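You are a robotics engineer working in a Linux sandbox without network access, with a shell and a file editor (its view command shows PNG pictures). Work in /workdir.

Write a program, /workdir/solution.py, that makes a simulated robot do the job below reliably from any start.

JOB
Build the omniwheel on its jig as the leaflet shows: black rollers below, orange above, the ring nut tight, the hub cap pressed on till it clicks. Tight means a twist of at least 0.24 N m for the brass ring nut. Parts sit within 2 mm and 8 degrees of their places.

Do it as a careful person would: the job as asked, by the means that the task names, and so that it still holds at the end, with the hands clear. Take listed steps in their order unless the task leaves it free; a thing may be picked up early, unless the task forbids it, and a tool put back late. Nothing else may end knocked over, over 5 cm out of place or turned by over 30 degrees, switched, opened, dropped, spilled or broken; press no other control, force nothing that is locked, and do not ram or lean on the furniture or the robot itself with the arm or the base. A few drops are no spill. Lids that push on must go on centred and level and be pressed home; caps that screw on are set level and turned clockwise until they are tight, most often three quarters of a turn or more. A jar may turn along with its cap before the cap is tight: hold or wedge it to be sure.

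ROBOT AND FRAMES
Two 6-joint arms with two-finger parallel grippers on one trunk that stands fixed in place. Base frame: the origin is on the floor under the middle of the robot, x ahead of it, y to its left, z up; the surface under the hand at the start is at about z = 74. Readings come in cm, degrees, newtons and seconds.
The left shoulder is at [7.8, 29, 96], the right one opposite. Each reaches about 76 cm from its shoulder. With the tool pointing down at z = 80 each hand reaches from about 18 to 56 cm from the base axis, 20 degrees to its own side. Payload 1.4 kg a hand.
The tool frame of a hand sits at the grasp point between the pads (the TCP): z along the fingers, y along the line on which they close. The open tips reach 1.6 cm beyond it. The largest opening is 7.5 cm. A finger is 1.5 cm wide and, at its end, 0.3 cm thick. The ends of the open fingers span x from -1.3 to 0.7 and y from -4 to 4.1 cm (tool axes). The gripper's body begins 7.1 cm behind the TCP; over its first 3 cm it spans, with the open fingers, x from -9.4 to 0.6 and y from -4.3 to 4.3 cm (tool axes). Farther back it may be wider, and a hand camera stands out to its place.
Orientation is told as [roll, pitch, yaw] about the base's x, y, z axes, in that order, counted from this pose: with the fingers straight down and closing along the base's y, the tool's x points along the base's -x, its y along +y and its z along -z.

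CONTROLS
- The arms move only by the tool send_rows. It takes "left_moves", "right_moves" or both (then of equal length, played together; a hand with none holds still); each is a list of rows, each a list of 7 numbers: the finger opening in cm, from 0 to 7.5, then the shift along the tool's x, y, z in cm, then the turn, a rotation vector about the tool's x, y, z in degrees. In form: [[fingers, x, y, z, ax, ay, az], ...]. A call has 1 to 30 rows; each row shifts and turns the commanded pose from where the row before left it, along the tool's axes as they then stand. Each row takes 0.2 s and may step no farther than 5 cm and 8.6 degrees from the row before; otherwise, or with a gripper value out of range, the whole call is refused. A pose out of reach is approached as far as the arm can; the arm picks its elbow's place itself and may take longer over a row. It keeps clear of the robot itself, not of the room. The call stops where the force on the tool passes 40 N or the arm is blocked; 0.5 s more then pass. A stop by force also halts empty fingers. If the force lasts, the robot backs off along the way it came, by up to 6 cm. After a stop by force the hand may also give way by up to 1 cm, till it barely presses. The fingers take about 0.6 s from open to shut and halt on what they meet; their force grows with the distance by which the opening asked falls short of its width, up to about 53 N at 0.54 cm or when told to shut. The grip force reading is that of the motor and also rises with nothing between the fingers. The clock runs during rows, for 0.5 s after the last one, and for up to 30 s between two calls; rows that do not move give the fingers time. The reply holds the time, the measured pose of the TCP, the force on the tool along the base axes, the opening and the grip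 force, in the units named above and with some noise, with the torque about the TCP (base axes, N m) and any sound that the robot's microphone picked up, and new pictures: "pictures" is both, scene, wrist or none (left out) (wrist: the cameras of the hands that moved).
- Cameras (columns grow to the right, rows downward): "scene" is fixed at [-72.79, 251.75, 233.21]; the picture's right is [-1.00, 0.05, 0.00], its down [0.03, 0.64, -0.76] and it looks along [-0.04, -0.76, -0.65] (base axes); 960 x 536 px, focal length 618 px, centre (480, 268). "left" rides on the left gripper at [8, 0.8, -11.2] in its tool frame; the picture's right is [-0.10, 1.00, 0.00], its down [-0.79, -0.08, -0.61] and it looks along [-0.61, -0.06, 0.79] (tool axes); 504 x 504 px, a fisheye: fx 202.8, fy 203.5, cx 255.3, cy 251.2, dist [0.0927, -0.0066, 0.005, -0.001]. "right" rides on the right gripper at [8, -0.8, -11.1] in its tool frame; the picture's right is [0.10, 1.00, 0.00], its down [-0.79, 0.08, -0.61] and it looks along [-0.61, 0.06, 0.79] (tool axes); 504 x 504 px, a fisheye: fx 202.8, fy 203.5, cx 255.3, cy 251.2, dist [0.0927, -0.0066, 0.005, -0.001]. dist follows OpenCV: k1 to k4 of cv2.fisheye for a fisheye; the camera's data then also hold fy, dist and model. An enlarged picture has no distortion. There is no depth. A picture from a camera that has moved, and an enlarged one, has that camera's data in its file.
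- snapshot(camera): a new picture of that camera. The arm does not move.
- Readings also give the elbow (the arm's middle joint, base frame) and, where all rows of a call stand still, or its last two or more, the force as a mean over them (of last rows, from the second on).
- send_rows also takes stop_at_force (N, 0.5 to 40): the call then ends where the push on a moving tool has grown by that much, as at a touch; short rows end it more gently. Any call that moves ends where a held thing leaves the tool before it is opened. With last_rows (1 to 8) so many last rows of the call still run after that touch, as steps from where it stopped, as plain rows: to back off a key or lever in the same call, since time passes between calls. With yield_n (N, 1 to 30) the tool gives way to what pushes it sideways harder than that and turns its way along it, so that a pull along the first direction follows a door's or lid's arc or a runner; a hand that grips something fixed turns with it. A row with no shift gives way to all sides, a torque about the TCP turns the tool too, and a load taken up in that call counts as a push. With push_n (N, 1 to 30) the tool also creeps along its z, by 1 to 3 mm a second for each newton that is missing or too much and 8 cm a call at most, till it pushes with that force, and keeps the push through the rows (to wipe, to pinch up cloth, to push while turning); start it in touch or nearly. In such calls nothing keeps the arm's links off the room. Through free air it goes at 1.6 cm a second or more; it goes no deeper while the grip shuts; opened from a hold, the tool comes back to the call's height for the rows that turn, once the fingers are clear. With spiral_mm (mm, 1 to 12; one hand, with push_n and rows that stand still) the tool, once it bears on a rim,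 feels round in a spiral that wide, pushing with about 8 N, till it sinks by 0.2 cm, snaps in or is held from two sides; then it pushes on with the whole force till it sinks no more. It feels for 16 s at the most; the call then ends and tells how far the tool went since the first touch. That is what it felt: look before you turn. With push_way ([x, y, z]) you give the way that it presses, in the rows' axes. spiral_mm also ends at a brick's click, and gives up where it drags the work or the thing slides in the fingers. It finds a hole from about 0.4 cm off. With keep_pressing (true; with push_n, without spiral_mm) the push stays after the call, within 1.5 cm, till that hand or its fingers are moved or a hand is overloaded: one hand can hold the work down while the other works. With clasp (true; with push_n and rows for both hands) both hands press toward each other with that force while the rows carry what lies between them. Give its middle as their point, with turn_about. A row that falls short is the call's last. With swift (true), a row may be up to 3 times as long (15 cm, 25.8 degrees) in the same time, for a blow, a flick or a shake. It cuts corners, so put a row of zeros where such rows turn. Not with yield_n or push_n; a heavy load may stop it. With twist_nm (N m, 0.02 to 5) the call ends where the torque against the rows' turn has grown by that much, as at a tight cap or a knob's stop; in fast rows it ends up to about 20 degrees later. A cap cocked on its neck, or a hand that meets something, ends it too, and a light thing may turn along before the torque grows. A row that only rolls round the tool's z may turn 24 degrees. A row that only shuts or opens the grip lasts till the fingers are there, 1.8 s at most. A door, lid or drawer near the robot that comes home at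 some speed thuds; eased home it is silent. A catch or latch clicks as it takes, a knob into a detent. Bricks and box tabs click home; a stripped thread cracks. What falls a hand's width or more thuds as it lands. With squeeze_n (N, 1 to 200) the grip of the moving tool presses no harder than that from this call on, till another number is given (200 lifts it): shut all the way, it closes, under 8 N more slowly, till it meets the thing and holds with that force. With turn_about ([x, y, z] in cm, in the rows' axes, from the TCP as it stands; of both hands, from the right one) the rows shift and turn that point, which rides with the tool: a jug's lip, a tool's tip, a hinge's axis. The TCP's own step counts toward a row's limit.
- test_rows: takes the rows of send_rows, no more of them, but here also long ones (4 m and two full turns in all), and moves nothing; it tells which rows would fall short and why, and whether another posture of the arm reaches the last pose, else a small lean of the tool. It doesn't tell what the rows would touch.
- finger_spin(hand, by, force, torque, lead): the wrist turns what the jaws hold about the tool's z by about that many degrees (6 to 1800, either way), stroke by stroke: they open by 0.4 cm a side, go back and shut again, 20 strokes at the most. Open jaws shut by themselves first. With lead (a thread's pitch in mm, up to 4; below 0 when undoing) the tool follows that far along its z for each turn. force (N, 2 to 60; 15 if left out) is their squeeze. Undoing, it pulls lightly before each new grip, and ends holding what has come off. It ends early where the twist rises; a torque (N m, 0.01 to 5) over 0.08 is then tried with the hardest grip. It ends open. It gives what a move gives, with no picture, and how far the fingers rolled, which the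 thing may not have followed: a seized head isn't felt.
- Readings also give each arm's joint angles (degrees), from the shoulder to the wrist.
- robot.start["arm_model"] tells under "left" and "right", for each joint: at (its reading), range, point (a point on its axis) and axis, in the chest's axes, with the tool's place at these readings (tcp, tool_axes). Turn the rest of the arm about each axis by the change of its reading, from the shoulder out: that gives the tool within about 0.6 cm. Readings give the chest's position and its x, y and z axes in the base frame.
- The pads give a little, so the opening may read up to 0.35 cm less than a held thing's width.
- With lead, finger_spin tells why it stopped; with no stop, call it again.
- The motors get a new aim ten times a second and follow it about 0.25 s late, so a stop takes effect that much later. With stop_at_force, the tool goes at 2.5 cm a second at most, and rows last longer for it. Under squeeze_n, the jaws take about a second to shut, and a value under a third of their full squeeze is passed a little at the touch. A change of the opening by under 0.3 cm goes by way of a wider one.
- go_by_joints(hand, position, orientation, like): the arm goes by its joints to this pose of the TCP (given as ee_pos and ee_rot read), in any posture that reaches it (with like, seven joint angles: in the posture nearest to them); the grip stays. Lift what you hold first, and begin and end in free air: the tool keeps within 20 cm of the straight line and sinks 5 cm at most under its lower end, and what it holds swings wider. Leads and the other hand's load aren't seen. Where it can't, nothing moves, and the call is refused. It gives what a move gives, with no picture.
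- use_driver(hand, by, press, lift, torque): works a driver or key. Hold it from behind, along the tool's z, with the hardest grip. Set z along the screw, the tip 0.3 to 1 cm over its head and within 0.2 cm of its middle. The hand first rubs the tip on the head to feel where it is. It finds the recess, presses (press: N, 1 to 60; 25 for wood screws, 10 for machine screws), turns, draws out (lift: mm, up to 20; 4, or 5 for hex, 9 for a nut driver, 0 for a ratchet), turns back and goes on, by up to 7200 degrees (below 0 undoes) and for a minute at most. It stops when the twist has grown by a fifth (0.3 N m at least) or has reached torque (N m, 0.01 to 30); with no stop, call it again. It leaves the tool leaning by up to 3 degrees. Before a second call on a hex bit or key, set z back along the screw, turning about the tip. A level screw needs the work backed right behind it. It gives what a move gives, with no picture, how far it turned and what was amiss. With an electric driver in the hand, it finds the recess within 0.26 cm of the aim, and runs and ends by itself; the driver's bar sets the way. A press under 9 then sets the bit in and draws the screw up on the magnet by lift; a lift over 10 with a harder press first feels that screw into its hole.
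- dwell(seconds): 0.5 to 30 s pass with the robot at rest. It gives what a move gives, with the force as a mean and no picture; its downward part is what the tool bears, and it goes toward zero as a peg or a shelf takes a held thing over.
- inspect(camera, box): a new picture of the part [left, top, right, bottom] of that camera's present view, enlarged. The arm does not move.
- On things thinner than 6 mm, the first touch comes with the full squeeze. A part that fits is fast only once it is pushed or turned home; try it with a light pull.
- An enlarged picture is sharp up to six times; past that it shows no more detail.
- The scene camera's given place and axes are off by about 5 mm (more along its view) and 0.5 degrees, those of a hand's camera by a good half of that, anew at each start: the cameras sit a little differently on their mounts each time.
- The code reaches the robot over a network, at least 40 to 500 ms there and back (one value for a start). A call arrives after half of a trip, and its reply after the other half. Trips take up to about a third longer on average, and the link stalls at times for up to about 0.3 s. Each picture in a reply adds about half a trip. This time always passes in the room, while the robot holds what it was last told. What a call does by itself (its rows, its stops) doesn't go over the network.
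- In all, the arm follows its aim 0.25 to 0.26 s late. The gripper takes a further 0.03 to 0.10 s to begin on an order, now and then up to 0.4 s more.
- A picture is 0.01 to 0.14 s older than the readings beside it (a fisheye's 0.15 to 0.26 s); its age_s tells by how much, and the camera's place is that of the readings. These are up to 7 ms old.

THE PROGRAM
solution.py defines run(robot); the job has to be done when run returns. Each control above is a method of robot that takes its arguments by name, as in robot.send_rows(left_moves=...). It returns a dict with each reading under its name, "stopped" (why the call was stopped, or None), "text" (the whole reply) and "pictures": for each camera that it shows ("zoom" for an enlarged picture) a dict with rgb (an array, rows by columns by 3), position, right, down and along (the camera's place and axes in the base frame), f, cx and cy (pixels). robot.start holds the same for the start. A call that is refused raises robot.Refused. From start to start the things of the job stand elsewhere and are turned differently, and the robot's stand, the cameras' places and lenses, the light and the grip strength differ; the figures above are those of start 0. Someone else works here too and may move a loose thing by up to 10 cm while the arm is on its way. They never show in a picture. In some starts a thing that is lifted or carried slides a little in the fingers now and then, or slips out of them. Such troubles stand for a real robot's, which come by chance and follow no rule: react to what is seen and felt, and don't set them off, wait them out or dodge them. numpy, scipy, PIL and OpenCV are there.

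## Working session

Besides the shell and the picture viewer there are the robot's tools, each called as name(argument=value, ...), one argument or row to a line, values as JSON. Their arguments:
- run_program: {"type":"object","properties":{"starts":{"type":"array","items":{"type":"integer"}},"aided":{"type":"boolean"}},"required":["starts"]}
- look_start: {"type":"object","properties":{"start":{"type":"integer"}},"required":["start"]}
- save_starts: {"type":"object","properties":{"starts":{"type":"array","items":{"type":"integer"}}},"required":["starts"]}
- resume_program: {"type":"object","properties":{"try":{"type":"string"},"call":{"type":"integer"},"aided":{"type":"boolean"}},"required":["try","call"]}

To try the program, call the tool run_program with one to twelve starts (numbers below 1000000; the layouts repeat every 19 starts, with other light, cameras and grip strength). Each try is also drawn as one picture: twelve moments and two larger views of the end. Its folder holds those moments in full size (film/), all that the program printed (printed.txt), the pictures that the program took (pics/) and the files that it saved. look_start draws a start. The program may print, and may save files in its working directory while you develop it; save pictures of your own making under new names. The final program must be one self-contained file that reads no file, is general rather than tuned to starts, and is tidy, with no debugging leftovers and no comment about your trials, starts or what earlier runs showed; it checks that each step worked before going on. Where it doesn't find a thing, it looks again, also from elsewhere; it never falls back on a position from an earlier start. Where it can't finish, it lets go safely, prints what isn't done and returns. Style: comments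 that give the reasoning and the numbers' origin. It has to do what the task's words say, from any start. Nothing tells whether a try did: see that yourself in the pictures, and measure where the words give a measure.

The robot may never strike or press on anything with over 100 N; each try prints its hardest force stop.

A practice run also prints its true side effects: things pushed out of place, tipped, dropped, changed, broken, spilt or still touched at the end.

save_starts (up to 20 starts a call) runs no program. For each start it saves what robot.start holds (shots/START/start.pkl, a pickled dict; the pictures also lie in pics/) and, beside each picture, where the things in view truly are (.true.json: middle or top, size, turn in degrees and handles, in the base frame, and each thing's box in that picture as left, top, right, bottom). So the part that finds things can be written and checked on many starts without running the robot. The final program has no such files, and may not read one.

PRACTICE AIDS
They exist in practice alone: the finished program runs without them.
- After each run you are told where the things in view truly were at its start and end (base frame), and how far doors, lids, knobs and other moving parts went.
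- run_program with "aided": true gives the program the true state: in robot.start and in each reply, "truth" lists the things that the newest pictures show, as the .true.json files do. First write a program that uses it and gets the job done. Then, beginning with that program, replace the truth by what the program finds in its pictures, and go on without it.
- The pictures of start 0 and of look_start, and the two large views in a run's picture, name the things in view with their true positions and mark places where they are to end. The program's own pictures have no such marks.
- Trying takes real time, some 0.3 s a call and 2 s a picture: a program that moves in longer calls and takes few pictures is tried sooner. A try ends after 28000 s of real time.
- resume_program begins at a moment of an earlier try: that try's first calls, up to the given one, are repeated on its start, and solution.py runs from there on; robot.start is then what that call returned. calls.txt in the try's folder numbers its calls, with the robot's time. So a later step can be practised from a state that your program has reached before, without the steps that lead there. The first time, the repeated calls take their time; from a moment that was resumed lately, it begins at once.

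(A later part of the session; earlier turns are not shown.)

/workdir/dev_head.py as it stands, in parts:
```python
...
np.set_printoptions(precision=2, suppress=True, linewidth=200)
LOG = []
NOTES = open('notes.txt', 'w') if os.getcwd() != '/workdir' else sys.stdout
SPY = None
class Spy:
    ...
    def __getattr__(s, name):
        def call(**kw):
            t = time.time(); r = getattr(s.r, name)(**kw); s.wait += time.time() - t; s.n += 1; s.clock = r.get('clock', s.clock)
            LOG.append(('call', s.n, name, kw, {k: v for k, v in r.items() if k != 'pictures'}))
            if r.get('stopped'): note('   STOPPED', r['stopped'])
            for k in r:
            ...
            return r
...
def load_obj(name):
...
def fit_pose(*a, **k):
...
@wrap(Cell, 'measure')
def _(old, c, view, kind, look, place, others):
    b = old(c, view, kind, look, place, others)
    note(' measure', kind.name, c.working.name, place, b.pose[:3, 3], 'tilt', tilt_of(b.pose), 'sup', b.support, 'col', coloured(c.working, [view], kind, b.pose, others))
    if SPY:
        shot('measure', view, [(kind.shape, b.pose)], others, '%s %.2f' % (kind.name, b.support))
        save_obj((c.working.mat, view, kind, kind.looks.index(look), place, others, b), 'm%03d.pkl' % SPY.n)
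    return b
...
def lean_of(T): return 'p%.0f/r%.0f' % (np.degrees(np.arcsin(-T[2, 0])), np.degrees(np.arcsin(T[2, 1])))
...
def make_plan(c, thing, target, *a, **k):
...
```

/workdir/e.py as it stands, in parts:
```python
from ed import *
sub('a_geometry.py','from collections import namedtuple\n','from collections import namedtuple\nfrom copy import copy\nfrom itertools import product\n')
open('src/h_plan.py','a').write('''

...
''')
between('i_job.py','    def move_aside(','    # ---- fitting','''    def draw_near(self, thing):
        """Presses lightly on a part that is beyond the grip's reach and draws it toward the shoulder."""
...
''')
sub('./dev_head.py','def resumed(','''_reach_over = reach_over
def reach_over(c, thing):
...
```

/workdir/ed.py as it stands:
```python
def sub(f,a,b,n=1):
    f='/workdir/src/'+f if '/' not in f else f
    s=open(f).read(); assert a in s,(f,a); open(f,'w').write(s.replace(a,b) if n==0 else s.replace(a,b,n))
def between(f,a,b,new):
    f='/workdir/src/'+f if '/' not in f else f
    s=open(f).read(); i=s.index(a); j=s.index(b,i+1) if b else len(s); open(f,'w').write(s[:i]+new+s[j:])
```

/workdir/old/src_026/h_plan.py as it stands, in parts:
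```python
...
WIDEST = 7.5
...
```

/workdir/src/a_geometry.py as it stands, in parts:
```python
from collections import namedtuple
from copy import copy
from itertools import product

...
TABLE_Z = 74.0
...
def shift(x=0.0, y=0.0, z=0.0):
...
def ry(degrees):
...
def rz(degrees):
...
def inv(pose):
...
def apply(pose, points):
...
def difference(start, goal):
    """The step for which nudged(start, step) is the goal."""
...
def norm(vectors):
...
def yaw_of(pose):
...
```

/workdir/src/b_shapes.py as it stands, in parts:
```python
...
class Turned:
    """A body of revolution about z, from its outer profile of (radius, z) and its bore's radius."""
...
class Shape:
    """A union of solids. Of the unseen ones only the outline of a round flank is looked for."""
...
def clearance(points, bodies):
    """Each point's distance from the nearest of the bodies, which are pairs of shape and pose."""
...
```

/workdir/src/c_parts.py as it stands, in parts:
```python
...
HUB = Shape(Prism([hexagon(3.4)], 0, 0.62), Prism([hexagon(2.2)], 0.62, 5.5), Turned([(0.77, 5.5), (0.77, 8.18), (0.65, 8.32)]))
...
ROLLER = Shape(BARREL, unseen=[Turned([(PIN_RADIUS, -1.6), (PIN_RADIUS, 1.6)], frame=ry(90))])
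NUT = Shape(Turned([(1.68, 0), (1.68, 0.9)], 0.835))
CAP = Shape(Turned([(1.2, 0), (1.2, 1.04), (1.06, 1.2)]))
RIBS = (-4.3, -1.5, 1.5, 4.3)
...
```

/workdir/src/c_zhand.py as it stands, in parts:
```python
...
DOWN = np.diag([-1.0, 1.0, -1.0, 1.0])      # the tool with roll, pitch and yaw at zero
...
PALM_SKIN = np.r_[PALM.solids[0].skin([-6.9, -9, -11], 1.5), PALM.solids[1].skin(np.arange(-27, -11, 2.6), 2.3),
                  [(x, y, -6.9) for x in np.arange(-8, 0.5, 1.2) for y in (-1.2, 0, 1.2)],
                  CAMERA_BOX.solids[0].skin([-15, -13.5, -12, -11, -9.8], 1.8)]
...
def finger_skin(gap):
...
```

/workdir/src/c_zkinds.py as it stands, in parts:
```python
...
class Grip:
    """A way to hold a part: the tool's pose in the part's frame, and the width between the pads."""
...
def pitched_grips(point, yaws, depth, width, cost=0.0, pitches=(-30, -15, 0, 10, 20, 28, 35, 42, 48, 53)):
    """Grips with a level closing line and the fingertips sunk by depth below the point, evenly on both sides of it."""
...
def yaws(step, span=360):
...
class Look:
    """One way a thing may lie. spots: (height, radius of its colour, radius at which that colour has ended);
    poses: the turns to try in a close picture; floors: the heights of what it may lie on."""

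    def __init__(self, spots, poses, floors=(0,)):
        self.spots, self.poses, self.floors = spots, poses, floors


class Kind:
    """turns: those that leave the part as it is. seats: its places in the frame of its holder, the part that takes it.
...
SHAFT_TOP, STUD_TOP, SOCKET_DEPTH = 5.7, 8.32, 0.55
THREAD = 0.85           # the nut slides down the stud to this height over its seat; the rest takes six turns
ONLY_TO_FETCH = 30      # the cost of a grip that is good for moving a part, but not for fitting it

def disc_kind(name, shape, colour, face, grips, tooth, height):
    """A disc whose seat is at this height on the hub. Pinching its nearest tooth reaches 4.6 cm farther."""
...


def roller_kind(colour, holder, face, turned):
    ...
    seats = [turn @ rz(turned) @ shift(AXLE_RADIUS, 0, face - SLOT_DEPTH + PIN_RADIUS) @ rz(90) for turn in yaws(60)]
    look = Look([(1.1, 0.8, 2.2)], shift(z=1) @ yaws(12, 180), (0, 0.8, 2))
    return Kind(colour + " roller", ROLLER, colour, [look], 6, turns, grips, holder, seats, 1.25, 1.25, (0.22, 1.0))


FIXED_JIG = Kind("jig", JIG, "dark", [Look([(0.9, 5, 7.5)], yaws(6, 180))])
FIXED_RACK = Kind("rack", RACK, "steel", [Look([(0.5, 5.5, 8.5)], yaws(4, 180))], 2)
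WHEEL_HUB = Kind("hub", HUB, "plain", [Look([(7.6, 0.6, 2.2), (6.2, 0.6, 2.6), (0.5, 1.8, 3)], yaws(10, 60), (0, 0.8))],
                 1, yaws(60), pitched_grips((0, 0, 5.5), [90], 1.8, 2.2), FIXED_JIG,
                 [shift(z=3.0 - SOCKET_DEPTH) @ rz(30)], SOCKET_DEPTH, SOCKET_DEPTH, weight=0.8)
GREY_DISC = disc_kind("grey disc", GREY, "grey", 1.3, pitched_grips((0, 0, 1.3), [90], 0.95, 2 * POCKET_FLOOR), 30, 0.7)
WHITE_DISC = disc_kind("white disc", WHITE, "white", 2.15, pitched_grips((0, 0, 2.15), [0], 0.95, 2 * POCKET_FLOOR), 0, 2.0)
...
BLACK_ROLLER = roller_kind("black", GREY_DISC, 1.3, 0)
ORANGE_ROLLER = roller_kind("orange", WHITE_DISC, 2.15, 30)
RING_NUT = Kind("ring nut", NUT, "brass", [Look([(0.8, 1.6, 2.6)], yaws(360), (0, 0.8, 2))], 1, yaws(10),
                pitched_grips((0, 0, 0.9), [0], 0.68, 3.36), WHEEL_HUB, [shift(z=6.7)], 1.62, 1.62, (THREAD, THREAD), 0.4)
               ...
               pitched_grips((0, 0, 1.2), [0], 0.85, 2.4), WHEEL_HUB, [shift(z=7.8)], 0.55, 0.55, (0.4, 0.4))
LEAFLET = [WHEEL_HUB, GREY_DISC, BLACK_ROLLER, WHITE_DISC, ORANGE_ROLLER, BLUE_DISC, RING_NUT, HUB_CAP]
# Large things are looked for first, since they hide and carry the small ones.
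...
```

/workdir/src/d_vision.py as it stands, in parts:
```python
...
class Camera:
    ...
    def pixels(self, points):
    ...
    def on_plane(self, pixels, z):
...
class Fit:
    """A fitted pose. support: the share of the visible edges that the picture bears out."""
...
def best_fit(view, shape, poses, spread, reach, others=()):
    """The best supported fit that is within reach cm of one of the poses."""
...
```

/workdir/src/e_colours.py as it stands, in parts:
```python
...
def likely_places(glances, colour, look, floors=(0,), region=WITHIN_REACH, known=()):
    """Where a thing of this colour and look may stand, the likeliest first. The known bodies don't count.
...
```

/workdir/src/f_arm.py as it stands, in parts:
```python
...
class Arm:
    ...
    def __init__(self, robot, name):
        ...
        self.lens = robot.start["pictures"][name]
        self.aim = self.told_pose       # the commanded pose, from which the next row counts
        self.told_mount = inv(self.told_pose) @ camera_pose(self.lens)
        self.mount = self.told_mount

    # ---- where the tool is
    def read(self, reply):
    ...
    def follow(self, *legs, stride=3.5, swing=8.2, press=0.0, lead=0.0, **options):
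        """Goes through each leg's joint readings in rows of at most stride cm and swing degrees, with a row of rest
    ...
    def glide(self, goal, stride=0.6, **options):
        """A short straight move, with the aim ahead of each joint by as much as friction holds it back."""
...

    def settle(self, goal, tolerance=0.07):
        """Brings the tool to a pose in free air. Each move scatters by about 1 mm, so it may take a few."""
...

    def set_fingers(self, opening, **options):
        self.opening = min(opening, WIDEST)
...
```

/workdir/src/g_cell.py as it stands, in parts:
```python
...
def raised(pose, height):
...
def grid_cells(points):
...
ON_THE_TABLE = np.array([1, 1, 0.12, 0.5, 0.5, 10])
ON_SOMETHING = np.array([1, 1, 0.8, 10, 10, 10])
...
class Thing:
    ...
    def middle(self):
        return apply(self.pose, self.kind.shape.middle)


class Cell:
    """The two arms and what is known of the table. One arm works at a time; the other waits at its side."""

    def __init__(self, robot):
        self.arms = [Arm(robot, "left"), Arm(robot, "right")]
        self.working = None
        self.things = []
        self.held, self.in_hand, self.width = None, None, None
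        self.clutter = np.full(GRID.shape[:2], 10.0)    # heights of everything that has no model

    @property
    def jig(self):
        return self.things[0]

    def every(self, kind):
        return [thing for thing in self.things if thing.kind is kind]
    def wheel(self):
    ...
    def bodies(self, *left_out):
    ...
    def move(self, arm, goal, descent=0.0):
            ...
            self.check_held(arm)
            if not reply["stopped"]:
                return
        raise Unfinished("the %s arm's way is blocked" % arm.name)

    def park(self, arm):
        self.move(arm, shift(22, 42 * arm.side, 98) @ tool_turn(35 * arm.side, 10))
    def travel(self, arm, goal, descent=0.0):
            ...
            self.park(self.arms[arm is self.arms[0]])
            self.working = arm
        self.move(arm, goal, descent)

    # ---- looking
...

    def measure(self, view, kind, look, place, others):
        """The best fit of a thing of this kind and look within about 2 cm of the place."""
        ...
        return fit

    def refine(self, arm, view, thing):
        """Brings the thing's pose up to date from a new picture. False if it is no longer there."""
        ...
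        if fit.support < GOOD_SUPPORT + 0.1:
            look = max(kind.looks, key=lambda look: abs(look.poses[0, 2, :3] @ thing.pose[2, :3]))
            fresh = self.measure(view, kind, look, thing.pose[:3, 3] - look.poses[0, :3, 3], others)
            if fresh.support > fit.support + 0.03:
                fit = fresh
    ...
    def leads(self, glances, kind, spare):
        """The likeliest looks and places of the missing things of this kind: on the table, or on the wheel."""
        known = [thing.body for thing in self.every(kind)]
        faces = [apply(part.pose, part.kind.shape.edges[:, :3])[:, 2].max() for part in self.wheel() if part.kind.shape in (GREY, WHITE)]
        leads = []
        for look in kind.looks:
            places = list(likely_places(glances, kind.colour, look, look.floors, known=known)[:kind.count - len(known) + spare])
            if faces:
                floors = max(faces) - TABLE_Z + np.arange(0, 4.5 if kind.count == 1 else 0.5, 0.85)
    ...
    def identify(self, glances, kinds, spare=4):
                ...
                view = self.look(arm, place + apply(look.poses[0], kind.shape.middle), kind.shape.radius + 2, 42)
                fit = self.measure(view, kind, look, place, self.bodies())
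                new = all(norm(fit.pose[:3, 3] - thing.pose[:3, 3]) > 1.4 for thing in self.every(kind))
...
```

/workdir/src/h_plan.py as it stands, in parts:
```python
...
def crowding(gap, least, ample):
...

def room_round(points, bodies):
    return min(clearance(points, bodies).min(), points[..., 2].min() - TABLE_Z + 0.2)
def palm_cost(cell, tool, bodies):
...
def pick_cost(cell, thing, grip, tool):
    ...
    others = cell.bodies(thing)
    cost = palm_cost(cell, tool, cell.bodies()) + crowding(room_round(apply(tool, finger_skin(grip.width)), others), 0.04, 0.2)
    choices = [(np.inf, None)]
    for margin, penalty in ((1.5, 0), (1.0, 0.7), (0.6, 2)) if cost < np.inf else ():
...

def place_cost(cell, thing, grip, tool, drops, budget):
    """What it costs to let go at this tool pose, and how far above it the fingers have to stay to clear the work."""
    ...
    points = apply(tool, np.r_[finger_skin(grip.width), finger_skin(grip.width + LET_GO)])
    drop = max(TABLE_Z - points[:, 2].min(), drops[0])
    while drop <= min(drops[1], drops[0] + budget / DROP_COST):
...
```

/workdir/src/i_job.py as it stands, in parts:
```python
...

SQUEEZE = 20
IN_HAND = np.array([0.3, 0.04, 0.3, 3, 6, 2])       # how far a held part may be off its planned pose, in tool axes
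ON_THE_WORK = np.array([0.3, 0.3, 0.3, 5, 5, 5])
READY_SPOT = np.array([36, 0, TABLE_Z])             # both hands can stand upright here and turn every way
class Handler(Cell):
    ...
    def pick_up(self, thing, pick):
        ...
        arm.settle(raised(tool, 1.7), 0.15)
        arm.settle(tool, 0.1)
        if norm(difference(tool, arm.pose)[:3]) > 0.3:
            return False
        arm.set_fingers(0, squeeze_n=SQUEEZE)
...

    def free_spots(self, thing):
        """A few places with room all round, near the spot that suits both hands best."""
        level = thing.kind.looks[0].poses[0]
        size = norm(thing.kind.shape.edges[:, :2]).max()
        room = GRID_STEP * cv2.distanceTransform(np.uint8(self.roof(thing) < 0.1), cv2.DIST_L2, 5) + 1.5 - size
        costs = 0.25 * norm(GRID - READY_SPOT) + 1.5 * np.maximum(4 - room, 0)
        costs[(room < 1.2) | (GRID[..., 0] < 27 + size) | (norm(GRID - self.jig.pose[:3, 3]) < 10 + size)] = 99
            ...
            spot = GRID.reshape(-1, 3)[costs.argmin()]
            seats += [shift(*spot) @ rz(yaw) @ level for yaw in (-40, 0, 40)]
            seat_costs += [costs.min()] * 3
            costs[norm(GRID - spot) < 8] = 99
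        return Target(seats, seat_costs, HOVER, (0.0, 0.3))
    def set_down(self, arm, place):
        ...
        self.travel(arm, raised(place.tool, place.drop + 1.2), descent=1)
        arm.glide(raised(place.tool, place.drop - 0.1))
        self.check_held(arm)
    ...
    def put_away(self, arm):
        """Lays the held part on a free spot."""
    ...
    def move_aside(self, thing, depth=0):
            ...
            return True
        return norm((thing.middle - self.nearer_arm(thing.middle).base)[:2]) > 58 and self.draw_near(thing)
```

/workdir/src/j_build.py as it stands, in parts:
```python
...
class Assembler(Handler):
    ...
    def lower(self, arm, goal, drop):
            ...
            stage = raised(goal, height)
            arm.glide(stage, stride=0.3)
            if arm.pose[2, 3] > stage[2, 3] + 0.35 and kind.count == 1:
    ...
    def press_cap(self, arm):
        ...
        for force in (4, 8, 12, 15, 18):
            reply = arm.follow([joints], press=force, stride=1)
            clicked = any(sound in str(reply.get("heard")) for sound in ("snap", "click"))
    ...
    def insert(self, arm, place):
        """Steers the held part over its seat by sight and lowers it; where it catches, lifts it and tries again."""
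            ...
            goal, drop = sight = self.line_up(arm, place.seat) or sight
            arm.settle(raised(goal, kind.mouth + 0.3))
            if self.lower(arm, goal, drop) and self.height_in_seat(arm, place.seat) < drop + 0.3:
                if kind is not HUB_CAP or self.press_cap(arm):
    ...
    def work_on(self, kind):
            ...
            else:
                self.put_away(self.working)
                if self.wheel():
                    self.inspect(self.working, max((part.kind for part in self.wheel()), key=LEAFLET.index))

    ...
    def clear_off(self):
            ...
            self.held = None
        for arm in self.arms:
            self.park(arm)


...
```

```bash
cd /workdir && cat > e30.py <<'E'
from ed import *
# --- arms
sub('f_arm.py', '''        self.aim = self.told_pose       # the commanded pose, from which the next row counts
''', '''        self.aim = self.told_pose       # the commanded pose, from which the next row counts
        self.adrift = False             # whether that pose is known only roughly
''')
sub('f_arm.py', '''                self.aim = self.told_pose
                break
        return reply
''', '''                self.aim, self.adrift = self.told_pose, True
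                break
        return reply

    def anchor(self):
        """A stop sets the aims of both arms to about where they are. An absolute move on the spot makes it known exactly."""
        pose = self.told_pose
        angles = Rotation.from_matrix((pose @ DOWN)[:3, :3]).as_euler("xyz", degrees=True)
        with suppress(self.robot.Refused):
            reply = self.read(self.robot.go_by_joints(hand=self.name, position=pose[:3, 3].tolist(), orientation=angles.tolist(),
                                                      like=np.insert(self.joints, 2, 0).tolist()))
            self.aim, self.adrift = pose, bool(reply["stopped"])
''')
between('f_arm.py', '    def settle(', '    def set_fingers', '''    def settle(self, goal, tolerance=0.07, stride=0.6):
        """Brings the tool to a pose in free air and tells how far off it ends. Each move scatters by about 1 mm, so it may take a few."""
        for _ in range(7):
            miss = difference(goal, self.pose)
            if norm(miss[:2]) < tolerance and abs(miss[2]) < 0.14 and norm(miss[3:]) < 0.8:
                break
            self.glide(goal, stride)
        return norm(difference(goal, self.pose)[:3])

''')
sub('a_geometry.py', 'from copy import copy\n', 'from contextlib import suppress\nfrom copy import copy\n')
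sub('g_cell.py', '''            if not reply["stopped"]:
                return
''', '''            if not reply["stopped"]:
                if arm.adrift:
                    arm.anchor()
                return
''')
sub('g_cell.py', '''            self.working = arm
''', '''            self.working = arm
            arm.anchor()
''')
# --- things: look and floor
sub('g_cell.py', '''        return apply(self.pose, self.kind.shape.middle)

''', '''        return apply(self.pose, self.kind.shape.middle)

    @property
    def look(self):
        ups = (self.pose @ self.kind.turns)[:, 2, :3]
        return max(self.kind.looks, key=lambda look: (ups @ look.poses[0, 2, :3]).max())

    @property
    def place(self):
        """The point on which it stands."""
        return self.middle - apply(rz(yaw_of(self.pose @ inv(self.look.poses[0]))) @ self.look.poses[0], self.kind.shape.middle)

    @property
    def table_height(self):
        """Far out, the arm finds the table up to 4 mm higher than it is."""
        return np.clip(self.place[2], TABLE_Z, TABLE_Z + 0.4)

''')
between('g_cell.py', '    def measure(', '    def refine(', '''    def fit_look(self, view, shape, look, place, others):
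        fit = best_fit(view, shape, shift(*place) @ look.poses, ON_SOMETHING, 2.2, others)
        # One picture tells little of the distance; it is exact once the thing is known to lie on the table.
        level = rz(yaw_of(fit.pose @ inv(look.poses[0]))) @ look.poses[0]
        middle = apply(level, shape.middle)
        there = view.on_plane(view.pixels(apply(fit.pose, shape.middle)), TABLE_Z + middle[2])
        level = shift(*(there - middle)) @ level
        if clearance(apply(level, shape.edges[:, :3]), others).min() > -0.1:
            on_table = fit_pose(view, shape, level, ON_THE_TABLE, others)
            if on_table.support > 0.8 * fit.support:
                return on_table
        return fit

    def measure(self, view, kind, place, others):
        """The best fit of a thing of this kind, however it lies, within about 2 cm of the place."""
        fits = {look: self.fit_look(view, kind.shape, look, place, others) for look in kind.looks}
        return fits[max(fits, key=lambda look: fits[look].support - look.rarity)]

''')
sub('g_cell.py', '''            look = max(kind.looks, key=lambda look: abs(look.poses[0, 2, :3] @ thing.pose[2, :3]))
            fresh = self.measure(view, kind, look, thing.pose[:3, 3] - look.poses[0, :3, 3], others)
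''', '''            fresh = self.measure(view, kind, thing.place, others)
''')
sub('g_cell.py', 'fit = self.measure(view, kind, look, place, self.bodies())', 'fit = self.measure(view, kind, place, self.bodies())')
sub('./dev_head.py', '''def _(old, c, view, kind, look, place, others):
    b = old(c, view, kind, look, place, others)''', '''def _(old, c, view, kind, place, others):
    b = old(c, view, kind, place, others)''')
sub('./dev_head.py', 'kind, kind.looks.index(look), place', 'kind, 0, place')
sub('./dev_head.py', '''            t = time.time(); r = getattr''', '''            if s.n >= BUDGET: raise RuntimeError('call budget used up')
            t = time.time(); r = getattr''')
sub('./dev_head.py', 'LOG = []\n', 'LOG = []; BUDGET = 1400\n')
# --- planner: the table as the arm finds it
between('h_plan.py', 'def room_round(', 'def place_cost(', '''def palm_cost(cell, tool, bodies, table=TABLE_Z):
    points = apply(tool, np.r_[PALM_SKIN, finger_skin(4)[::3]])
    overlap = (cell.clutter[grid_cells(points)] + TABLE_Z - points[:, 2]).max()
    palm = points[:len(PALM_SKIN)]
    return crowding(min(clearance(palm, bodies).min(), palm[:, 2].min() - table + 0.2), 0.4, 1.4) + 5 * max(overlap, 0)


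def pick_cost(cell, thing, grip, tool):
    """What it costs to bring the open fingers down round the thing, and their opening for that."""
    others, table = cell.bodies(thing), thing.table_height
    cost = palm_cost(cell, tool, cell.bodies(), table)
    cost += crowding(clearance(apply(tool, finger_skin(grip.width)), others).min(), 0.04, 0.2)
    choices = [(np.inf, None)]
    for margin, penalty in ((1.5, 0), (1.0, 0.7), (0.6, 2)) if cost < np.inf else ():
        opening = min(grip.width + margin, WIDEST)
        points = apply(tool, finger_skin(opening)) + np.outer([0, 0.7, 1.5], [0, 0, 1])[:, None]
        penalty += crowding(clearance(points, [thing.body]).min(), 0.03, 0.3) + crowding(points[..., 2].min() - table, 0.05, 0.24)
        choices.append((cost + penalty + crowding(clearance(points, others).min(), 0.04, 0.5), opening))
    return min(choices, key=lambda choice: choice[0])


''')
sub('h_plan.py', 'drop = max(TABLE_Z - points[:, 2].min(), drops[0])', 'drop = max(TABLE_Z + 0.15 - points[:, 2].min(), drops[0])')
sub('h_plan.py', '''palm_cost(cell, tool, cell.bodies())
            cost += crowding(room_round(apply(tool, finger_skin(0)), cell.bodies(thing)), 0.2, 0.8)''', '''palm_cost(cell, tool, cell.bodies(), thing.table_height)
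            fingers = apply(tool, finger_skin(0))
            cost += crowding(min(clearance(fingers, cell.bodies(thing)).min(), fingers[:, 2].min() - thing.table_height + 0.2), 0.2, 0.8)''')
# --- handling
sub('i_job.py', '''        arm.settle(tool, 0.1)
        if norm(difference(tool, arm.pose)[:3]) > 0.3:
''', '''        if arm.settle(tool, 0.1, SLOWLY) > 0.3:
''')
sub('i_job.py', 'arm.glide(raised(place.tool, place.drop - 0.1))', 'arm.glide(raised(place.tool, place.drop - 0.1), SLOWLY)')
sub('i_job.py', 'SQUEEZE = 20\n', 'SQUEEZE = 20\nSLOWLY = 0.3        # cm a row: at this speed, meeting the table or the work is a light touch\n')
sub('j_build.py', 'arm.glide(stage, stride=0.3)', 'arm.glide(stage, SLOWLY)')
sub('j_build.py', '''            arm.settle(raised(goal, kind.mouth + 0.3))
''', '''            # A part that has turned far in the fingers asks for a pose that the arm can't take.
            if arm.settle(raised(goal, kind.mouth + 0.3)) > 0.5:
                break
''')
sub('j_build.py', 'reply = arm.follow([joints], press=force, stride=1)', 'reply = arm.follow([joints], press=force, stride=1, squeeze_n=2 * SQUEEZE)')
sub('j_build.py', '''                self.put_away(self.working)
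                if self.wheel():''', '''                self.put_away(self.working)
                thing.tried_grips = [plan[0].grip] * 2
                if self.wheel():''')
sub('j_build.py', '''        for arm in self.arms:
            self.park(arm)
''', '''        self.park(self.working)
''')
sub('c_zkinds.py', '''    poses: the turns to try in a close picture; floors: the heights of what it may lie on."""

    def __init__(self, spots, poses, floors=(0,)):
        self.spots, self.poses, self.floors = spots, poses, floors
''', '''    poses: the turns to try in a close picture; floors: the heights of what it may lie on;
    rarity: by how much this look has to fit better than the usual one to be believed."""

    def __init__(self, spots, poses, floors=(0,), rarity=0.0):
        self.spots, self.poses, self.floors, self.rarity = spots, poses, floors, rarity
''')
sub('c_zkinds.py', '''    look = Look([(1.1, 0.8, 2.2)], shift(z=1) @ yaws(12, 180), (0, 0.8, 2))
    return Kind(colour + " roller", ROLLER, colour, [look], 6,''', '''    lying = Look([(1.1, 0.8, 2.2)], shift(z=1) @ yaws(12, 180), (0, 0.8, 2))
    leaning_on_a_pin = Look([], shift(z=1.38) @ yaws(20) @ ry(52), rarity=0.1)
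    return Kind(colour + " roller", ROLLER, colour, [lying, leaning_on_a_pin], 6,''')
sub('g_cell.py', '''        for look in kind.looks:
            places''', '''        for look in [look for look in kind.looks if look.spots]:
            places''')
E
python e30.py && cat > t21.py <<'E'
from lib import *
# support of each look on stored pictures
c=Cell.__new__(Cell)
def truth_at(run):
    T={}
    for l in pickle.load(open(run+'/log.pkl','rb')):
        if l[0]=='call' and l[2]=='inspect': T[l[1]]=l[4].get('truth',[])
    return T
for run in sys.argv[2:]:
    run='runs/'+run; T=truth_at(run); out=[]
    for f in sorted(glob.glob(run+'/[mr]*.pkl'),key=lambda f:int(re.findall(r'\d+',f)[-1])):
        n=int(re.findall(r'\d+',f)[-1])
        if n>900: break
        o=load_obj(f); view,kind=o[1],o[2]
        if sys.argv[1] not in kind.name: continue
        others=o[5]; pose=o[6].pose if '/m' in f else o[6]
        t=[t for t in T.get(n,[]) if 'centre' in t and kind.name.split()[0] in t['name'] and kind.name.split()[-1] in t['name']]
        if not t: continue
        th=Thing(kind,Fit(pose,None)); t=min(t,key=lambda t:norm(np.array(t['centre'])-th.middle))
        if norm(np.array(t['centre'])-th.middle)>3: continue
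        place=o[4] if '/m' in f else th.place
        s=[c.fit_look(view,kind.shape,l,place,others).support for l in kind.looks]
        out.append('%s%d%s z%.1f '%(f.split('/')[-1][0],n,kind.name[0],t['centre'][2]-74)+'/'.join('%.0f'%(100*x) for x in s))
    print(run,', '.join(out))
E
timeout 550 python t21.py roller 028_start15 028_start13
```

```text
runs/028_start15 m48o z1.0 79/50, m49o z1.0 68/38, m50o z1.0 74/45, m52o z1.9 73/48, m54b z1.0 63/27, m66o z1.0 76/48, m68o z1.0 64/26, m70b z1.0 74/45, m72b z1.0 75/44, m73b z1.0 63/38, m75b z1.0 76/44, m79b z1.0 62/23, r132b z1.0 67/40, r134b z1.0 65/33, r154b z1.0 56/19, r156b z1.0 71/32, r185b z1.0 71/44, r187b z1.0 64/25, r208b z1.0 75/33, r211b z1.0 63/25, r242b z1.0 74/35, r244b z1.0 65/42, r287b z1.0 74/49, r289b z1.0 61/25, m296b z1.4 26/68, r296b z1.4 26/68, m303b z1.4 46/70, m305b z1.4 40/70, r305b z1.4 40/70, r307b z1.4 19/71, m307b z1.4 19/71, m309b z1.4 38/71, r309b z1.4 38/71, r311b z1.4 20/65, m311b z1.4 20/65, r313b z1.4 28/69, m313b z1.4 28/69, m318b z1.4 48/80, m320b z1.4 42/71, r320b z1.4 42/71, r322b z1.4 17/69, m322b z1.4 17/69, m324b z1.4 39/70, r324b z1.4 39/70, m329b z1.4 47/79, r331b z1.4 37/70, m331b z1.4 37/70, m337b z1.4 53/69, m339b z1.4 41/70, r339b z1.4 41/70, m341b z1.4 16/71, r341b z1.4 16/71, m343b z1.4 38/71, r343b z1.4 38/71, m348b z1.4 48/79, m350b z1.4 40/71, r350b z1.4 42/71, m352b z1.4 20/71, r352b z1.4 20/71, r354b z1.4 38/72, m354b z1.4 38/71, m356b z1.4 18/70, r356b z1.4 18/70, m358b z1.4 40/72, r358b z1.4 40/72, r360b z1.4 21/70, m360b z1.4 21/70, r362b z1.4 40/72, m362b z1.4 38/72, m364b z1.4 20/51, r364b z1.4 20/51, m366b z1.4 40/71, r366b z1.4 39/71, r368b z1.4 20/71, m368b z1.4 20/71, r370b z1.4 38/71, m370b z1.4 38/71, m372b z1.4 17/51, r372b z1.4 17/51, m374b z1.4 38/71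, r374b z1.4 38/71, r376b z1.4 20/73, m376b z1.4 20/73, m378b z1.4 38/73, r378b z1.4 38/72, r380b z1.4 17/69, r382b z1.4 40/72, m382b z1.4 41/72, r384b z1.4 21/73, m384b z1.4 21/73, m386b z1.4 37/72, r386b z1.4 37/72, m388b z1.4 18/73, r388b z1.4 18/73, r390b z1.4 38/70, m390b z1.4 38/70, m396b z1.4 54/74, m398b z1.4 34/69, r398b z1.4 34/69, m404b z1.4 54/73, m406b z1.4 38/70, r406b z1.4 39/70, m408b z1.4 22/71, r408b z1.4 22/71, m410b z1.4 32/68, r410b z1.4 39/68, r412b z1.4 27/72, m412b z1.4 27/72, m414b z1.4 38/69, r414b z1.4 38/69, m420b z1.4 56/72, m422b z1.4 40/69, r422b z1.4 40/69, m424b z1.4 22/73, r424b z1.4 22/73, m426b z1.4 38/70, r426b z1.4 38/70, m432b z1.4 54/73, r434b z1.4 33/68, m434b z1.4 33/68, m440b z1.4 53/74, m442b z1.4 42/69, r442b z1.4 42/69, r444b z1.4 22/72, m444b z1.4 22/72, m446b z1.4 39/69, r446b z1.4 39/69, m448b z1.4 21/73, r448b z1.4 21/73, m450b z1.4 38/70, r450b z1.4 38/70, m456b z1.4 53/60, m458b z1.4 34/69, r458b z1.4 34/69, m464b z1.4 54/57, m466b z1.4 37/68, r466b z1.4 37/68, m471b z1.4 57/83, r473b z1.4 40/70, m473b z1.4 40/70, m475b z1.4 29/73, r475b z1.4 29/73, r477b z1.4 30/68, m477b z1.4 30/68, m483b z1.4 55/73, r485b z1.4 40/70, m485b z1.4 41/69, m487b z1.4 28/71, r487b z1.4 28/71, r489b z1.4 38/68, m489b z1.4 39/71, m491b z1.4 28/72, r491b z1.4 28/72, r493b z1.4 38/70, m493b z1.4 38/70, m498b z1.4 59/84, m500b z1.4 41/69, r500b z1.4 41/70, r502b z1.4 28/72, m502b z1.4 28/72, r504b z1.4 30/69, m504b z1.4 30/69, m509b z1.4 58/84, m511b z1.4 35/69, r511b z1.4 35/69, m517b z1.4 53/75, m519b z1.4 42/70, r519b z1.4 42/70, r521b z1.4 19/73, m521b z1.4 19/73, r523b z1.4 31/69, m523b z1.4 31/69, m529b z1.4 56/73, r531b z1.4 41/69, m531b z1.4 41/69, m533b z1.4 25/72, r533b z1.4 25/72, r535b z1.4 30/69, m535b z1.4 30/69, m541b z1.4 51/72
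runs/028_start13 m46o z1.0 63/39, m48o z2.0 67/29, m49o z1.0 74/44, m50o z1.0 69/30, m51b z1.0 79/39, m62o z1.0 71/49, m64o z1.0 73/32, m66b z1.0 58/27, m68b z1.0 71/43, m70b z1.0 73/47, m72b z1.0 64/22, m73b z1.0 80/48, r124b z1.0 68/36, r126b z1.0 64/39, r157b z1.0 78/31, r159b z1.0 72/33, r181b z1.0 62/22, r183b z1.0 74/32, r200b z1.0 60/17, r202b z1.0 64/23, r218b z1.0 80/51, r220b z1.0 61/19, r243b z1.0 73/31, r245b z1.0 56/33, r252b z1.0 75/29, r254b z1.0 71/38, r260b z1.0 74/36, r262b z1.0 64/35, r269b z1.0 77/38, r271b z1.0 64/24, r277b z1.0 72/39, r279b z1.0 67/20, r286b z1.0 66/38, r288b z1.0 62/29, r343o z1.0 69/23, r345o z1.0 58/47, r367o z1.0 70/26, r370o z1.0 72/19, r394o z1.0 68/17, r396o z1.0 70/31, r416o z2.0 69/24, m419o z2.0 51/33, r419o z2.0 52/42, r442o z1.0 73/28, r444o z1.0 60/41, r466o z1.0 77/43, r468o z1.0 64/29, r474o z1.0 74/27, r476o z1.0 64/39, r491o z1.0 73/42, r493o z1.0 68/39, r503o z1.0 73/29, r505o z1.0 63/36, r516o z1.0 74/30, r518o z1.0 67/39, r528o z1.0 73/43, r530o z1.0 63/40, r544o z1.0 73/29, r546o z1.0 64/27, m552o z1.0 73/40, r552o z1.0 73/42, r554o z1.0 67/27, r560o z1.0 73/41, r575o z1.0 76/40, r577o z1.0 74/46, r587o z1.0 77/39, r589o z1.0 75/36, r600o z1.0 77/39, r602o z1.0 76/35, r618o z1.0 76/39, r620o z1.0 73/38, r634o z1.0 77/38, r636o z1.0 76/38, r647o z1.0 77/38, r649o z1.0 76/45, r666o z1.0 71/32, r669o z1.0 69/42
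```

```bash
cd /workdir && cat > e31.py <<'E'
from ed import *
sub('c_parts.py', 'CAP = Shape(Turned([(1.2, 0), (1.2, 1.04), (1.06, 1.2)]))', 'CAP = Shape(Turned([(1.2, 0), (1.2, 0.6)], 0.8), Turned([(1.2, 0.6), (1.2, 1.04), (1.06, 1.2)]))')
sub('c_zkinds.py', '''def disc_kind(''', '''def fallen_grips(look, point, depth, width):
    """Grips for a part that lies the wrong way up. Taken at one steep pitch and set down at the opposite one, it makes a quarter turn."""
    grips = pitched_grips(point, [0, 180], depth, width, pitches=(-46, 0, 25, 46))
    return [Grip(inv(look.poses[0]) @ grip.tool, width, ONLY_TO_FETCH) for grip in grips]


def disc_kind(''')
between('c_zkinds.py', 'WHEEL_HUB = ', 'GREY_DISC = ', '''HUB_TOPPLED = Look([(1.3, 4, 4.8), (1.3, 0.9, 4.8)], yaws(10) @ shift(-3.5, 0, 1.77) @ ry(97), rarity=0.05)
WHEEL_HUB = Kind("hub", HUB, "plain", [Look([(7.6, 0.6, 2.2), (6.2, 0.6, 2.6), (0.5, 1.8, 3)], yaws(10, 60), (0, 0.8)), HUB_TOPPLED],
                 1, yaws(60), pitched_grips((0, 0, 5.5), [90], 1.8, 2.2) + fallen_grips(HUB_TOPPLED, (0, 0, 1.35), 0.9, 2.45),
                 FIXED_JIG, [shift(z=3.0 - SOCKET_DEPTH) @ rz(30)], SOCKET_DEPTH, SOCKET_DEPTH, weight=0.8)
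''')
between('c_zkinds.py', 'RING_NUT = ', 'LEAFLET = ', '''NUT_ON_EDGE = Look([], yaws(15, 180) @ shift(-0.45, 0, 1.68) @ ry(90), rarity=0.1)
RING_NUT = Kind("ring nut", NUT, "brass", [Look([(0.8, 1.6, 2.6)], yaws(360), (0, 0.8, 2)), NUT_ON_EDGE], 1, yaws(10),
                pitched_grips((0, 0, 0.9), [0], 0.68, 3.36) + fallen_grips(NUT_ON_EDGE, (0.4, 0, 1.68), 0.55, 3.36),
                WHEEL_HUB, [shift(z=6.7)], 1.62, 1.62, (THREAD, THREAD), 0.4)
CAP_ON_EDGE = Look([], yaws(15) @ shift(-0.6, 0, 1.2) @ ry(90), rarity=0.1)
CAP_OVERTURNED = Look([], yaws(360) @ shift(z=1.2) @ ry(180))
HUB_CAP = Kind("hub cap", CAP, "red", [Look([(1, 0.9, 2.2)], yaws(360), (0, 0.8, 2)), CAP_ON_EDGE, CAP_OVERTURNED], 1, yaws(10),
               pitched_grips((0, 0, 1.2), [0], 0.85, 2.4) + fallen_grips(CAP_ON_EDGE, (0.4, 0, 1.2), 0.7, 2.4)
               + fallen_grips(CAP_OVERTURNED, (0, 0, 1.2), 0.85, 2.4), WHEEL_HUB, [shift(z=7.8)], 0.55, 0.55, (0.4, 0.4))
''')
between('i_job.py', '    def free_spots(', '        room = ', '''    def free_spots(self, thing):
        """A few places with room all round, near the spot that suits both hands best; the more upright, the better."""
        looks = thing.kind.looks[:thing.kind.looks.index(thing.look) + 1]
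        ways = [(rz(yaw) @ look.poses[0], 8 * rank) for rank, look in enumerate(looks) for yaw in (range(0, 360, 20) if rank else (-40, 0, 40))]
        size = norm(apply(looks[-1].poses[0], thing.kind.shape.edges[:, :3])[:, :2]).max()
''')
sub('i_job.py', '''            seats += [shift(*spot) @ rz(yaw) @ level for yaw in (-40, 0, 40)]
            seat_costs += [costs.min()] * 3
''', '''            seats += [shift(*spot) @ pose for pose, _ in ways]
            seat_costs += [costs.min() + cost for _, cost in ways]
''')
sub('g_cell.py', '''            places = list(likely_places(glances, kind.colour, look, look.floors, known=known)[:kind.count - len(known) + spare])
''', '''            # A fallen part's patch of colour is less telling, so there all that is known is left out.
            known = self.bodies() if look.rarity else [thing.body for thing in self.every(kind)]
            places = list(likely_places(glances, kind.colour, look, look.floors, known=known)[:kind.count - len(self.every(kind)) + spare])
''')
sub('g_cell.py', '''        known = [thing.body for thing in self.every(kind)]
        faces''', '''        faces''')
E
python e31.py && cat > t22.py <<'E'
from lib import *
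c=load_obj('runs/028_start13/state073.pkl')
for a in c.arms: a.adrift=False
rng=np.random.default_rng(0)
for kind,li in ((WHEEL_HUB,1),(HUB_CAP,2),(HUB_CAP,1),(RING_NUT,1),(BLACK_ROLLER,1)):
    th=c.every(kind)[0]; keep=th.pose; out=[]; t0=time.time()
    while len(out)<14:
        p=np.array([rng.uniform(30,66),rng.uniform(-30,30),74])
        th.pose=shift(*p)@rz(rng.uniform(0,360))@kind.looks[li].poses[0]
        if clearance(apply(th.pose,kind.shape.edges[:,:3]),c.bodies(th)).min()<0.5 or c.clutter[grid_cells(p)]>0: continue
        s='(%.0f,%.0f)'%tuple(p[:2])
        for k in range(4):
            sp=c.free_spots(th) if hasattr(c,'free_spots') else None
            pl=make_plan(c,th,sp,60)
            if not pl: s+=' NONE'; break
            th.pose=pl[1].tool@inv(pl[0].tool)@th.pose
            s+=' %s>%s d%.1f L%d'%(lean_of(pl[0].tool),lean_of(pl[1].tool),pl[1].drop,kind.looks.index(th.look))
            if th.look is kind.looks[0]: break
        out.append(s)
    th.pose=keep
    print(kind.name,li,'%.0fs'%(time.time()-t0),' | '.join(out))
E
timeout 550 python t22.py
```

```text
hub 1 2s (61,-28) NONE | (34,10) p46/r0>p-51/r-0 d0.0 L0 | (65,11) NONE | (33,20) p46/r0>p-51/r-0 d0.0 L0 | (64,-23) NONE | (63,28) p25/r0>p25/r0 d0.0 L1 p-0/r0>p0/r0 d0.0 L1 p-0/r0>p0/r0 d0.0 L1 p-0/r0>p0/r0 d0.0 L1 | (61,29) p25/r0>p25/r0 d0.0 L1 p0/r0>p0/r0 d0.0 L1 p-0/r0>p0/r0 d0.0 L1 p-0/r0>p0/r0 d0.0 L1 | (59,25) p0/r0>p0/r0 d0.0 L1 p0/r0>p0/r0 d0.0 L1 p0/r0>p0/r0 d0.0 L1 p0/r0>p0/r0 d0.0 L1 | (30,-8) p0/r0>p0/r0 d0.0 L1 p46/r-0>p-51/r-0 d0.0 L0 | (64,-22) NONE | (32,-7) p46/r0>p-51/r-0 d0.0 L0 | (66,-11) NONE | (65,26) NONE | (49,-25) p0/r0>p0/r0 d0.0 L1 p46/r-0>p-51/r-0 d0.0 L0
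hub cap 2 25s (51,-30) p0/r-0>p0/r-0 d0.0 L2 p0/r0>p0/r-0 d0.0 L2 p0/r-0>p0/r-0 d0.0 L2 p0/r-0>p0/r-0 d0.0 L2 | (65,5) p46/r0>p46/r0 d0.0 L2 p0/r0>p0/r-0 d0.0 L2 p0/r0>p0/r-0 d0.0 L2 p0/r0>p0/r-0 d0.0 L2 | (37,10) p0/r0>p0/r-0 d0.0 L2 p0/r-0>p0/r-0 d0.0 L2 p0/r-0>p0/r-0 d0.0 L2 p0/r-0>p0/r-0 d0.0 L2 | (33,-0) p-0/r-0>p-0/r0 d0.0 L2 p0/r0>p0/r-0 d0.0 L2 p0/r-0>p0/r-0 d0.0 L2 p0/r-0>p0/r-0 d0.0 L2 | (56,-25) p25/r0>p25/r-0 d0.0 L2 p0/r0>p0/r-0 d0.0 L2 p0/r-0>p0/r-0 d0.0 L2 p0/r-0>p0/r-0 d0.0 L2 | (58,25) p25/r0>p25/r-0 d0.0 L2 p0/r-0>p0/r-0 d0.0 L2 p0/r0>p0/r-0 d0.0 L2 p0/r0>p0/r-0 d0.0 L2 | (33,-26) p46/r0>p46/r0 d0.0 L2 p0/r0>p0/r-0 d0.0 L2 p0/r0>p0/r-0 d0.0 L2 p0/r0>p0/r-0 d0.0 L2 | (53,-0) p25/r0>p25/r-0 d0.0 L2 p0/r-0>p0/r-0 d0.0 L2 p-0/r-0>p0/r-0 d0.0 L2 p-0/r0>p0/r-0 d0.0 L2 | (47,0) p25/r0>p25/r-0 d0.0 L2 p0/r-0>p0/r-0 d0.0 L2 p0/r-0>p0/r-0 d0.0 L2 p0/r-0>p0/r-0 d0.0 L2 | (33,5) p-0/r0>p-0/r0 d0.0 L2 p0/r0>p0/r-0 d0.0 L2 p0/r-0>p0/r-0 d0.0 L2 p0/r-0>p0/r-0 d0.0 L2 | (42,18) p0/r0>p0/r-0 d0.0 L2 p0/r-0>p0/r-0 d0.0 L2 p0/r-0>p0/r-0 d0.0 L2 p0/r-0>p0/r-0 d0.0 L2 | (34,-6) p0/r0>p0/r-0 d0.0 L2 p0/r-0>p0/r-0 d0.0 L2 p0/r-0>p0/r-0 d0.0 L2 p0/r-0>p0/r-0 d0.0 L2 | (55,-12) p25/r-0>p25/r0 d0.0 L2 p0/r-0>p0/r-0 d0.0 L2 p0/r0>p0/r-0 d0.0 L2 p0/r0>p0/r-0 d0.0 L2 | (51,-24) p-0/r0>p-0/r-0 d0.0 L2 p0/r0>p0/r-0 d0.0 L2 p0/r-0>p0/r-0 d0.0 L2 p0/r-0>p0/r-0 d0.0 L2
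hub cap 1 8s (33,-1) p-42/r0>p48/r0 d0.0 L0 | (64,11) NONE | (62,5) p46/r0>p45/r-10 d0.0 L1 p-0/r-0>p-0/r0 d0.0 L1 p-0/r-0>p-0/r0 d0.0 L1 p-0/r0>p-0/r0 d0.0 L1 | (56,4) p25/r0>p25/r0 d0.0 L1 p-0/r0>p-0/r0 d0.0 L1 p-0/r-0>p-0/r0 d0.0 L1 p-0/r-0>p-0/r0 d0.0 L1 | (49,19) p-0/r0>p-0/r0 d0.0 L1 p-0/r-0>p-0/r0 d0.0 L1 p-0/r-0>p-0/r0 d0.0 L1 p-0/r-0>p-0/r0 d0.0 L1 | (43,-20) p-0/r-0>p-0/r-0 d0.0 L1 p-42/r-0>p48/r0 d0.0 L0 | (37,22) p-0/r-0>p-0/r-0 d0.0 L1 p-42/r0>p48/r0 d0.0 L0 | (64,-18) p46/r-0>p45/r-10 d0.0 L1 p-42/r-0>p48/r0 d0.0 L0 | (31,-20) p-42/r0>p48/r0 d0.0 L0 | (58,3) p46/r0>p45/r-10 d0.0 L1 p0/r0>p-0/r-0 d0.0 L1 p-42/r-0>p48/r0 d0.0 L0 | (50,-29) p-42/r0>p48/r0 d0.0 L0 | (56,9) p25/r-0>p25/r-0 d0.0 L1 p-42/r0>p48/r0 d0.0 L0 | (33,-15) p-0/r-0>p-0/r-0 d0.0 L1 p-42/r-0>p48/r0 d0.0 L0 | (35,5) p-42/r0>p48/r0 d0.0 L0
ring nut 1 8s (35,-11) p-42/r0>p48/r0 d0.0 L0 | (62,-9) p45/r-10>p45/r-10 d0.0 L1 p0/r10>p-0/r-0 d0.0 L1 p-42/r-0>p48/r0 d0.0 L0 | (60,5) p25/r-10>p25/r-0 d0.0 L1 p-42/r-0>p48/r0 d0.0 L0 | (39,-26) p-0/r0>p-0/r0 d0.0 L1 p-37/r0>p-36/r10 d0.0 L1 p-42/r-0>p48/r0 d0.0 L0 | (51,-19) p-0/r0>p-0/r0 d0.0 L1 p-37/r-0>p-36/r10 d0.0 L1 p-42/r-0>p48/r0 d0.0 L0 | (34,-3) p-42/r0>p48/r0 d0.0 L0 | (56,-25) p-0/r10>p-0/r-0 d0.0 L1 p-42/r0>p48/r0 d0.0 L0 | (37,27) p0/r-10>p-0/r0 d0.0 L1 p-36/r10>p-36/r-10 d0.0 L1 p-36/r-10>p-36/r-10 d0.0 L1 p-36/r-10>p-36/r-10 d0.0 L1 | (57,-25) p25/r10>p25/r-0 d0.0 L1 p-42/r0>p48/r0 d0.0 L0 | (33,-30) p-42/r0>p48/r0 d0.0 L0 | (66,-14) p23/r20>p25/r0 d0.0 L1 p-37/r0>p-36/r10 d0.0 L1 p-42/r-0>p48/r0 d0.0 L0 | (36,5) p-0/r0>p-0/r0 d0.0 L1 p-36/r10>p-36/r-10 d0.0 L1 p-36/r-10>p-36/r-10 d0.0 L1 p-36/r-10>p-36/r-10 d0.0 L1 | (56,29) p25/r-0>p25/r-0 d0.0 L1 p-42/r-0>p48/r0 d0.0 L0 | (62,8) p23/r20>p25/r-0 d0.0 L1 p-42/r-0>p48/r0 d0.0 L0
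black roller 1 2s (36,5) p-8/r-18>p48/r0 d0.0 L0 | (55,5) p37/r-4>p-15/r0 d0.0 L0 | (49,20) p37/r7>p-15/r0 d0.0 L0 | (62,24) NONE | (52,-19) p-5/r-7>p48/r0 d0.0 L0 | (48,19) p-11/r11>p42/r-6 d0.0 L0 | (33,3) p-8/r18>p48/r0 d0.0 L0 | (62,27) p-10/r-4>p42/r-6 d0.0 L0 | (30,-1) p-10/r4>p42/r6 d0.0 L0 | (65,24) NONE | (52,1) p-5/r7>p48/r0 d0.0 L0 | (37,-12) p37/r0>p-15/r0 d0.0 L0 | (35,-29) p37/r4>p-15/r0 d0.0 L0 | (57,7) p37/r4>p-15/r0 d0.0 L0
```

```bash
cd /workdir && python - <<'E'
from ed import *
sub('i_job.py', '''        looks = thing.kind.looks[:thing.kind.looks.index(thing.look) + 1]
        ways = [(rz(yaw) @ look.poses[0], 8 * rank) for rank, look in enumerate(looks) for yaw in (range(0, 360, 20) if rank else (-40, 0, 40))]
''', '''        looks = thing.kind.looks[:thing.kind.looks.index(thing.look) + 1]
        ways = [(rz(yaw) @ look.poses[0], 20 * rank) for rank, look in enumerate(looks[-2:])
                for yaw in ((-40, 0, 40) if look is looks[0] else range(0, 360, 20))]
''')
sub('i_job.py','> 58 and self.draw_near','> 45 and self.draw_near')
sub('./t22.py','make_plan(c,th,sp,60)','make_plan(c,th,sp,70)')
sub('./t22.py',',(BLACK_ROLLER,1)','')
E
timeout 550 python t22.py | sed 's/-0\b/0/g; s/\/r0//g; s/ d0.0//g'
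```

```text
hub 1 2s (61,-28) NONE | (34,10) p46>p-51 L0 | (65,11) NONE | (33,20) p46>p-51 L0 | (64,-23) NONE | (63,28) p25>p25 L1 p46>p-51 L0 | (61,29) p25>p25 L1 p46>p-51 L0 | (59,25) p46>p-51 L0 | (30,-8) p46>p-51 L0 | (64,-22) NONE | (32,-7) p46>p-51 L0 | (66,-11) NONE | (65,26) NONE | (49,-25) p0>p0 L1 p46>p-51 L0
hub cap 2 28s (51,-30) p0>p0 L2 p0>p0 L2 p0>p0 L2 p0>p0 L2 | (65,5) p46>p46 L2 p0>p0 L2 p0>p0 L2 p0>p0 L2 | (37,10) p0>p0 L2 p0>p0 L2 p0>p0 L2 p0>p0 L2 | (33,0) p0>p0 L2 p0>p0 L2 p0>p0 L2 p0>p0 L2 | (56,-25) p25>p25 L2 p0>p0 L2 p0>p0 L2 p0>p0 L2 | (58,25) p25>p25 L2 p0>p0 L2 p0>p0 L2 p0>p0 L2 | (33,-26) p46>p46 L2 p0>p0 L2 p0>p0 L2 p0>p0 L2 | (53,0) p25>p25 L2 p0>p0 L2 p0>p0 L2 p0>p0 L2 | (47,0) p25>p25 L2 p0>p0 L2 p0>p0 L2 p0>p0 L2 | (33,5) p0>p0 L2 p0>p0 L2 p0>p0 L2 p0>p0 L2 | (42,18) p0>p0 L2 p0>p0 L2 p0>p0 L2 p0>p0 L2 | (34,-6) p0>p0 L2 p0>p0 L2 p0>p0 L2 p0>p0 L2 | (55,-12) p25>p25 L2 p0>p0 L2 p0>p0 L2 p0>p0 L2 | (51,-24) p0>p0 L2 p0>p0 L2 p0>p0 L2 p0>p0 L2
hub cap 1 8s (33,-1) p-42>p48 L0 | (64,11) NONE | (62,5) p46>p45/r-10 L1 p0>p0 L1 p0>p0 L1 p0>p0 L1 | (56,4) p25>p25 L1 p0>p0 L1 p0>p0 L1 p0>p0 L1 | (49,19) p0>p0 L1 p0>p0 L1 p0>p0 L1 p0>p0 L1 | (43,-20) p0>p0 L1 p-42>p48 L0 | (37,22) p0>p0 L1 p-42>p48 L0 | (64,-18) p46>p45/r-10 L1 p-42>p48 L0 | (31,-20) p-42>p48 L0 | (58,3) p46>p45/r-10 L1 p0>p0 L1 p-42>p48 L0 | (50,-29) p-42>p48 L0 | (56,9) p25>p25 L1 p-42>p48 L0 | (33,-15) p0>p0 L1 p-42>p48 L0 | (35,5) p-42>p48 L0
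ring nut 1 7s (35,-11) p-42>p48 L0 | (62,-9) p45/r-10>p45/r-10 L1 p0/r10>p0 L1 p-42>p48 L0 | (60,5) p25/r-10>p25 L1 p-42>p48 L0 | (39,-26) p0>p0 L1 p-37>p-36/r10 L1 p-42>p48 L0 | (51,-19) p0>p0 L1 p-37>p-36/r10 L1 p-42>p48 L0 | (34,-3) p-42>p48 L0 | (56,-25) p0/r10>p0 L1 p-42>p48 L0 | (37,27) p0/r-10>p0 L1 p-36/r10>p-36/r-10 L1 p-36/r-10>p-36/r-10 L1 p-36/r-10>p-36/r-10 L1 | (57,-25) p25/r10>p25 L1 p-42>p48 L0 | (33,-30) p-42>p48 L0 | (66,-14) p23/r20>p25 L1 p-37>p-36/r10 L1 p-42>p48 L0 | (36,5) p0>p0 L1 p-36/r10>p-36/r-10 L1 p-36/r-10>p-36/r-10 L1 p-36/r-10>p-36/r-10 L1 | (56,29) p25>p25 L1 p-42>p48 L0 | (62,8) p23/r20>p25 L1 p-42>p48 L0
```

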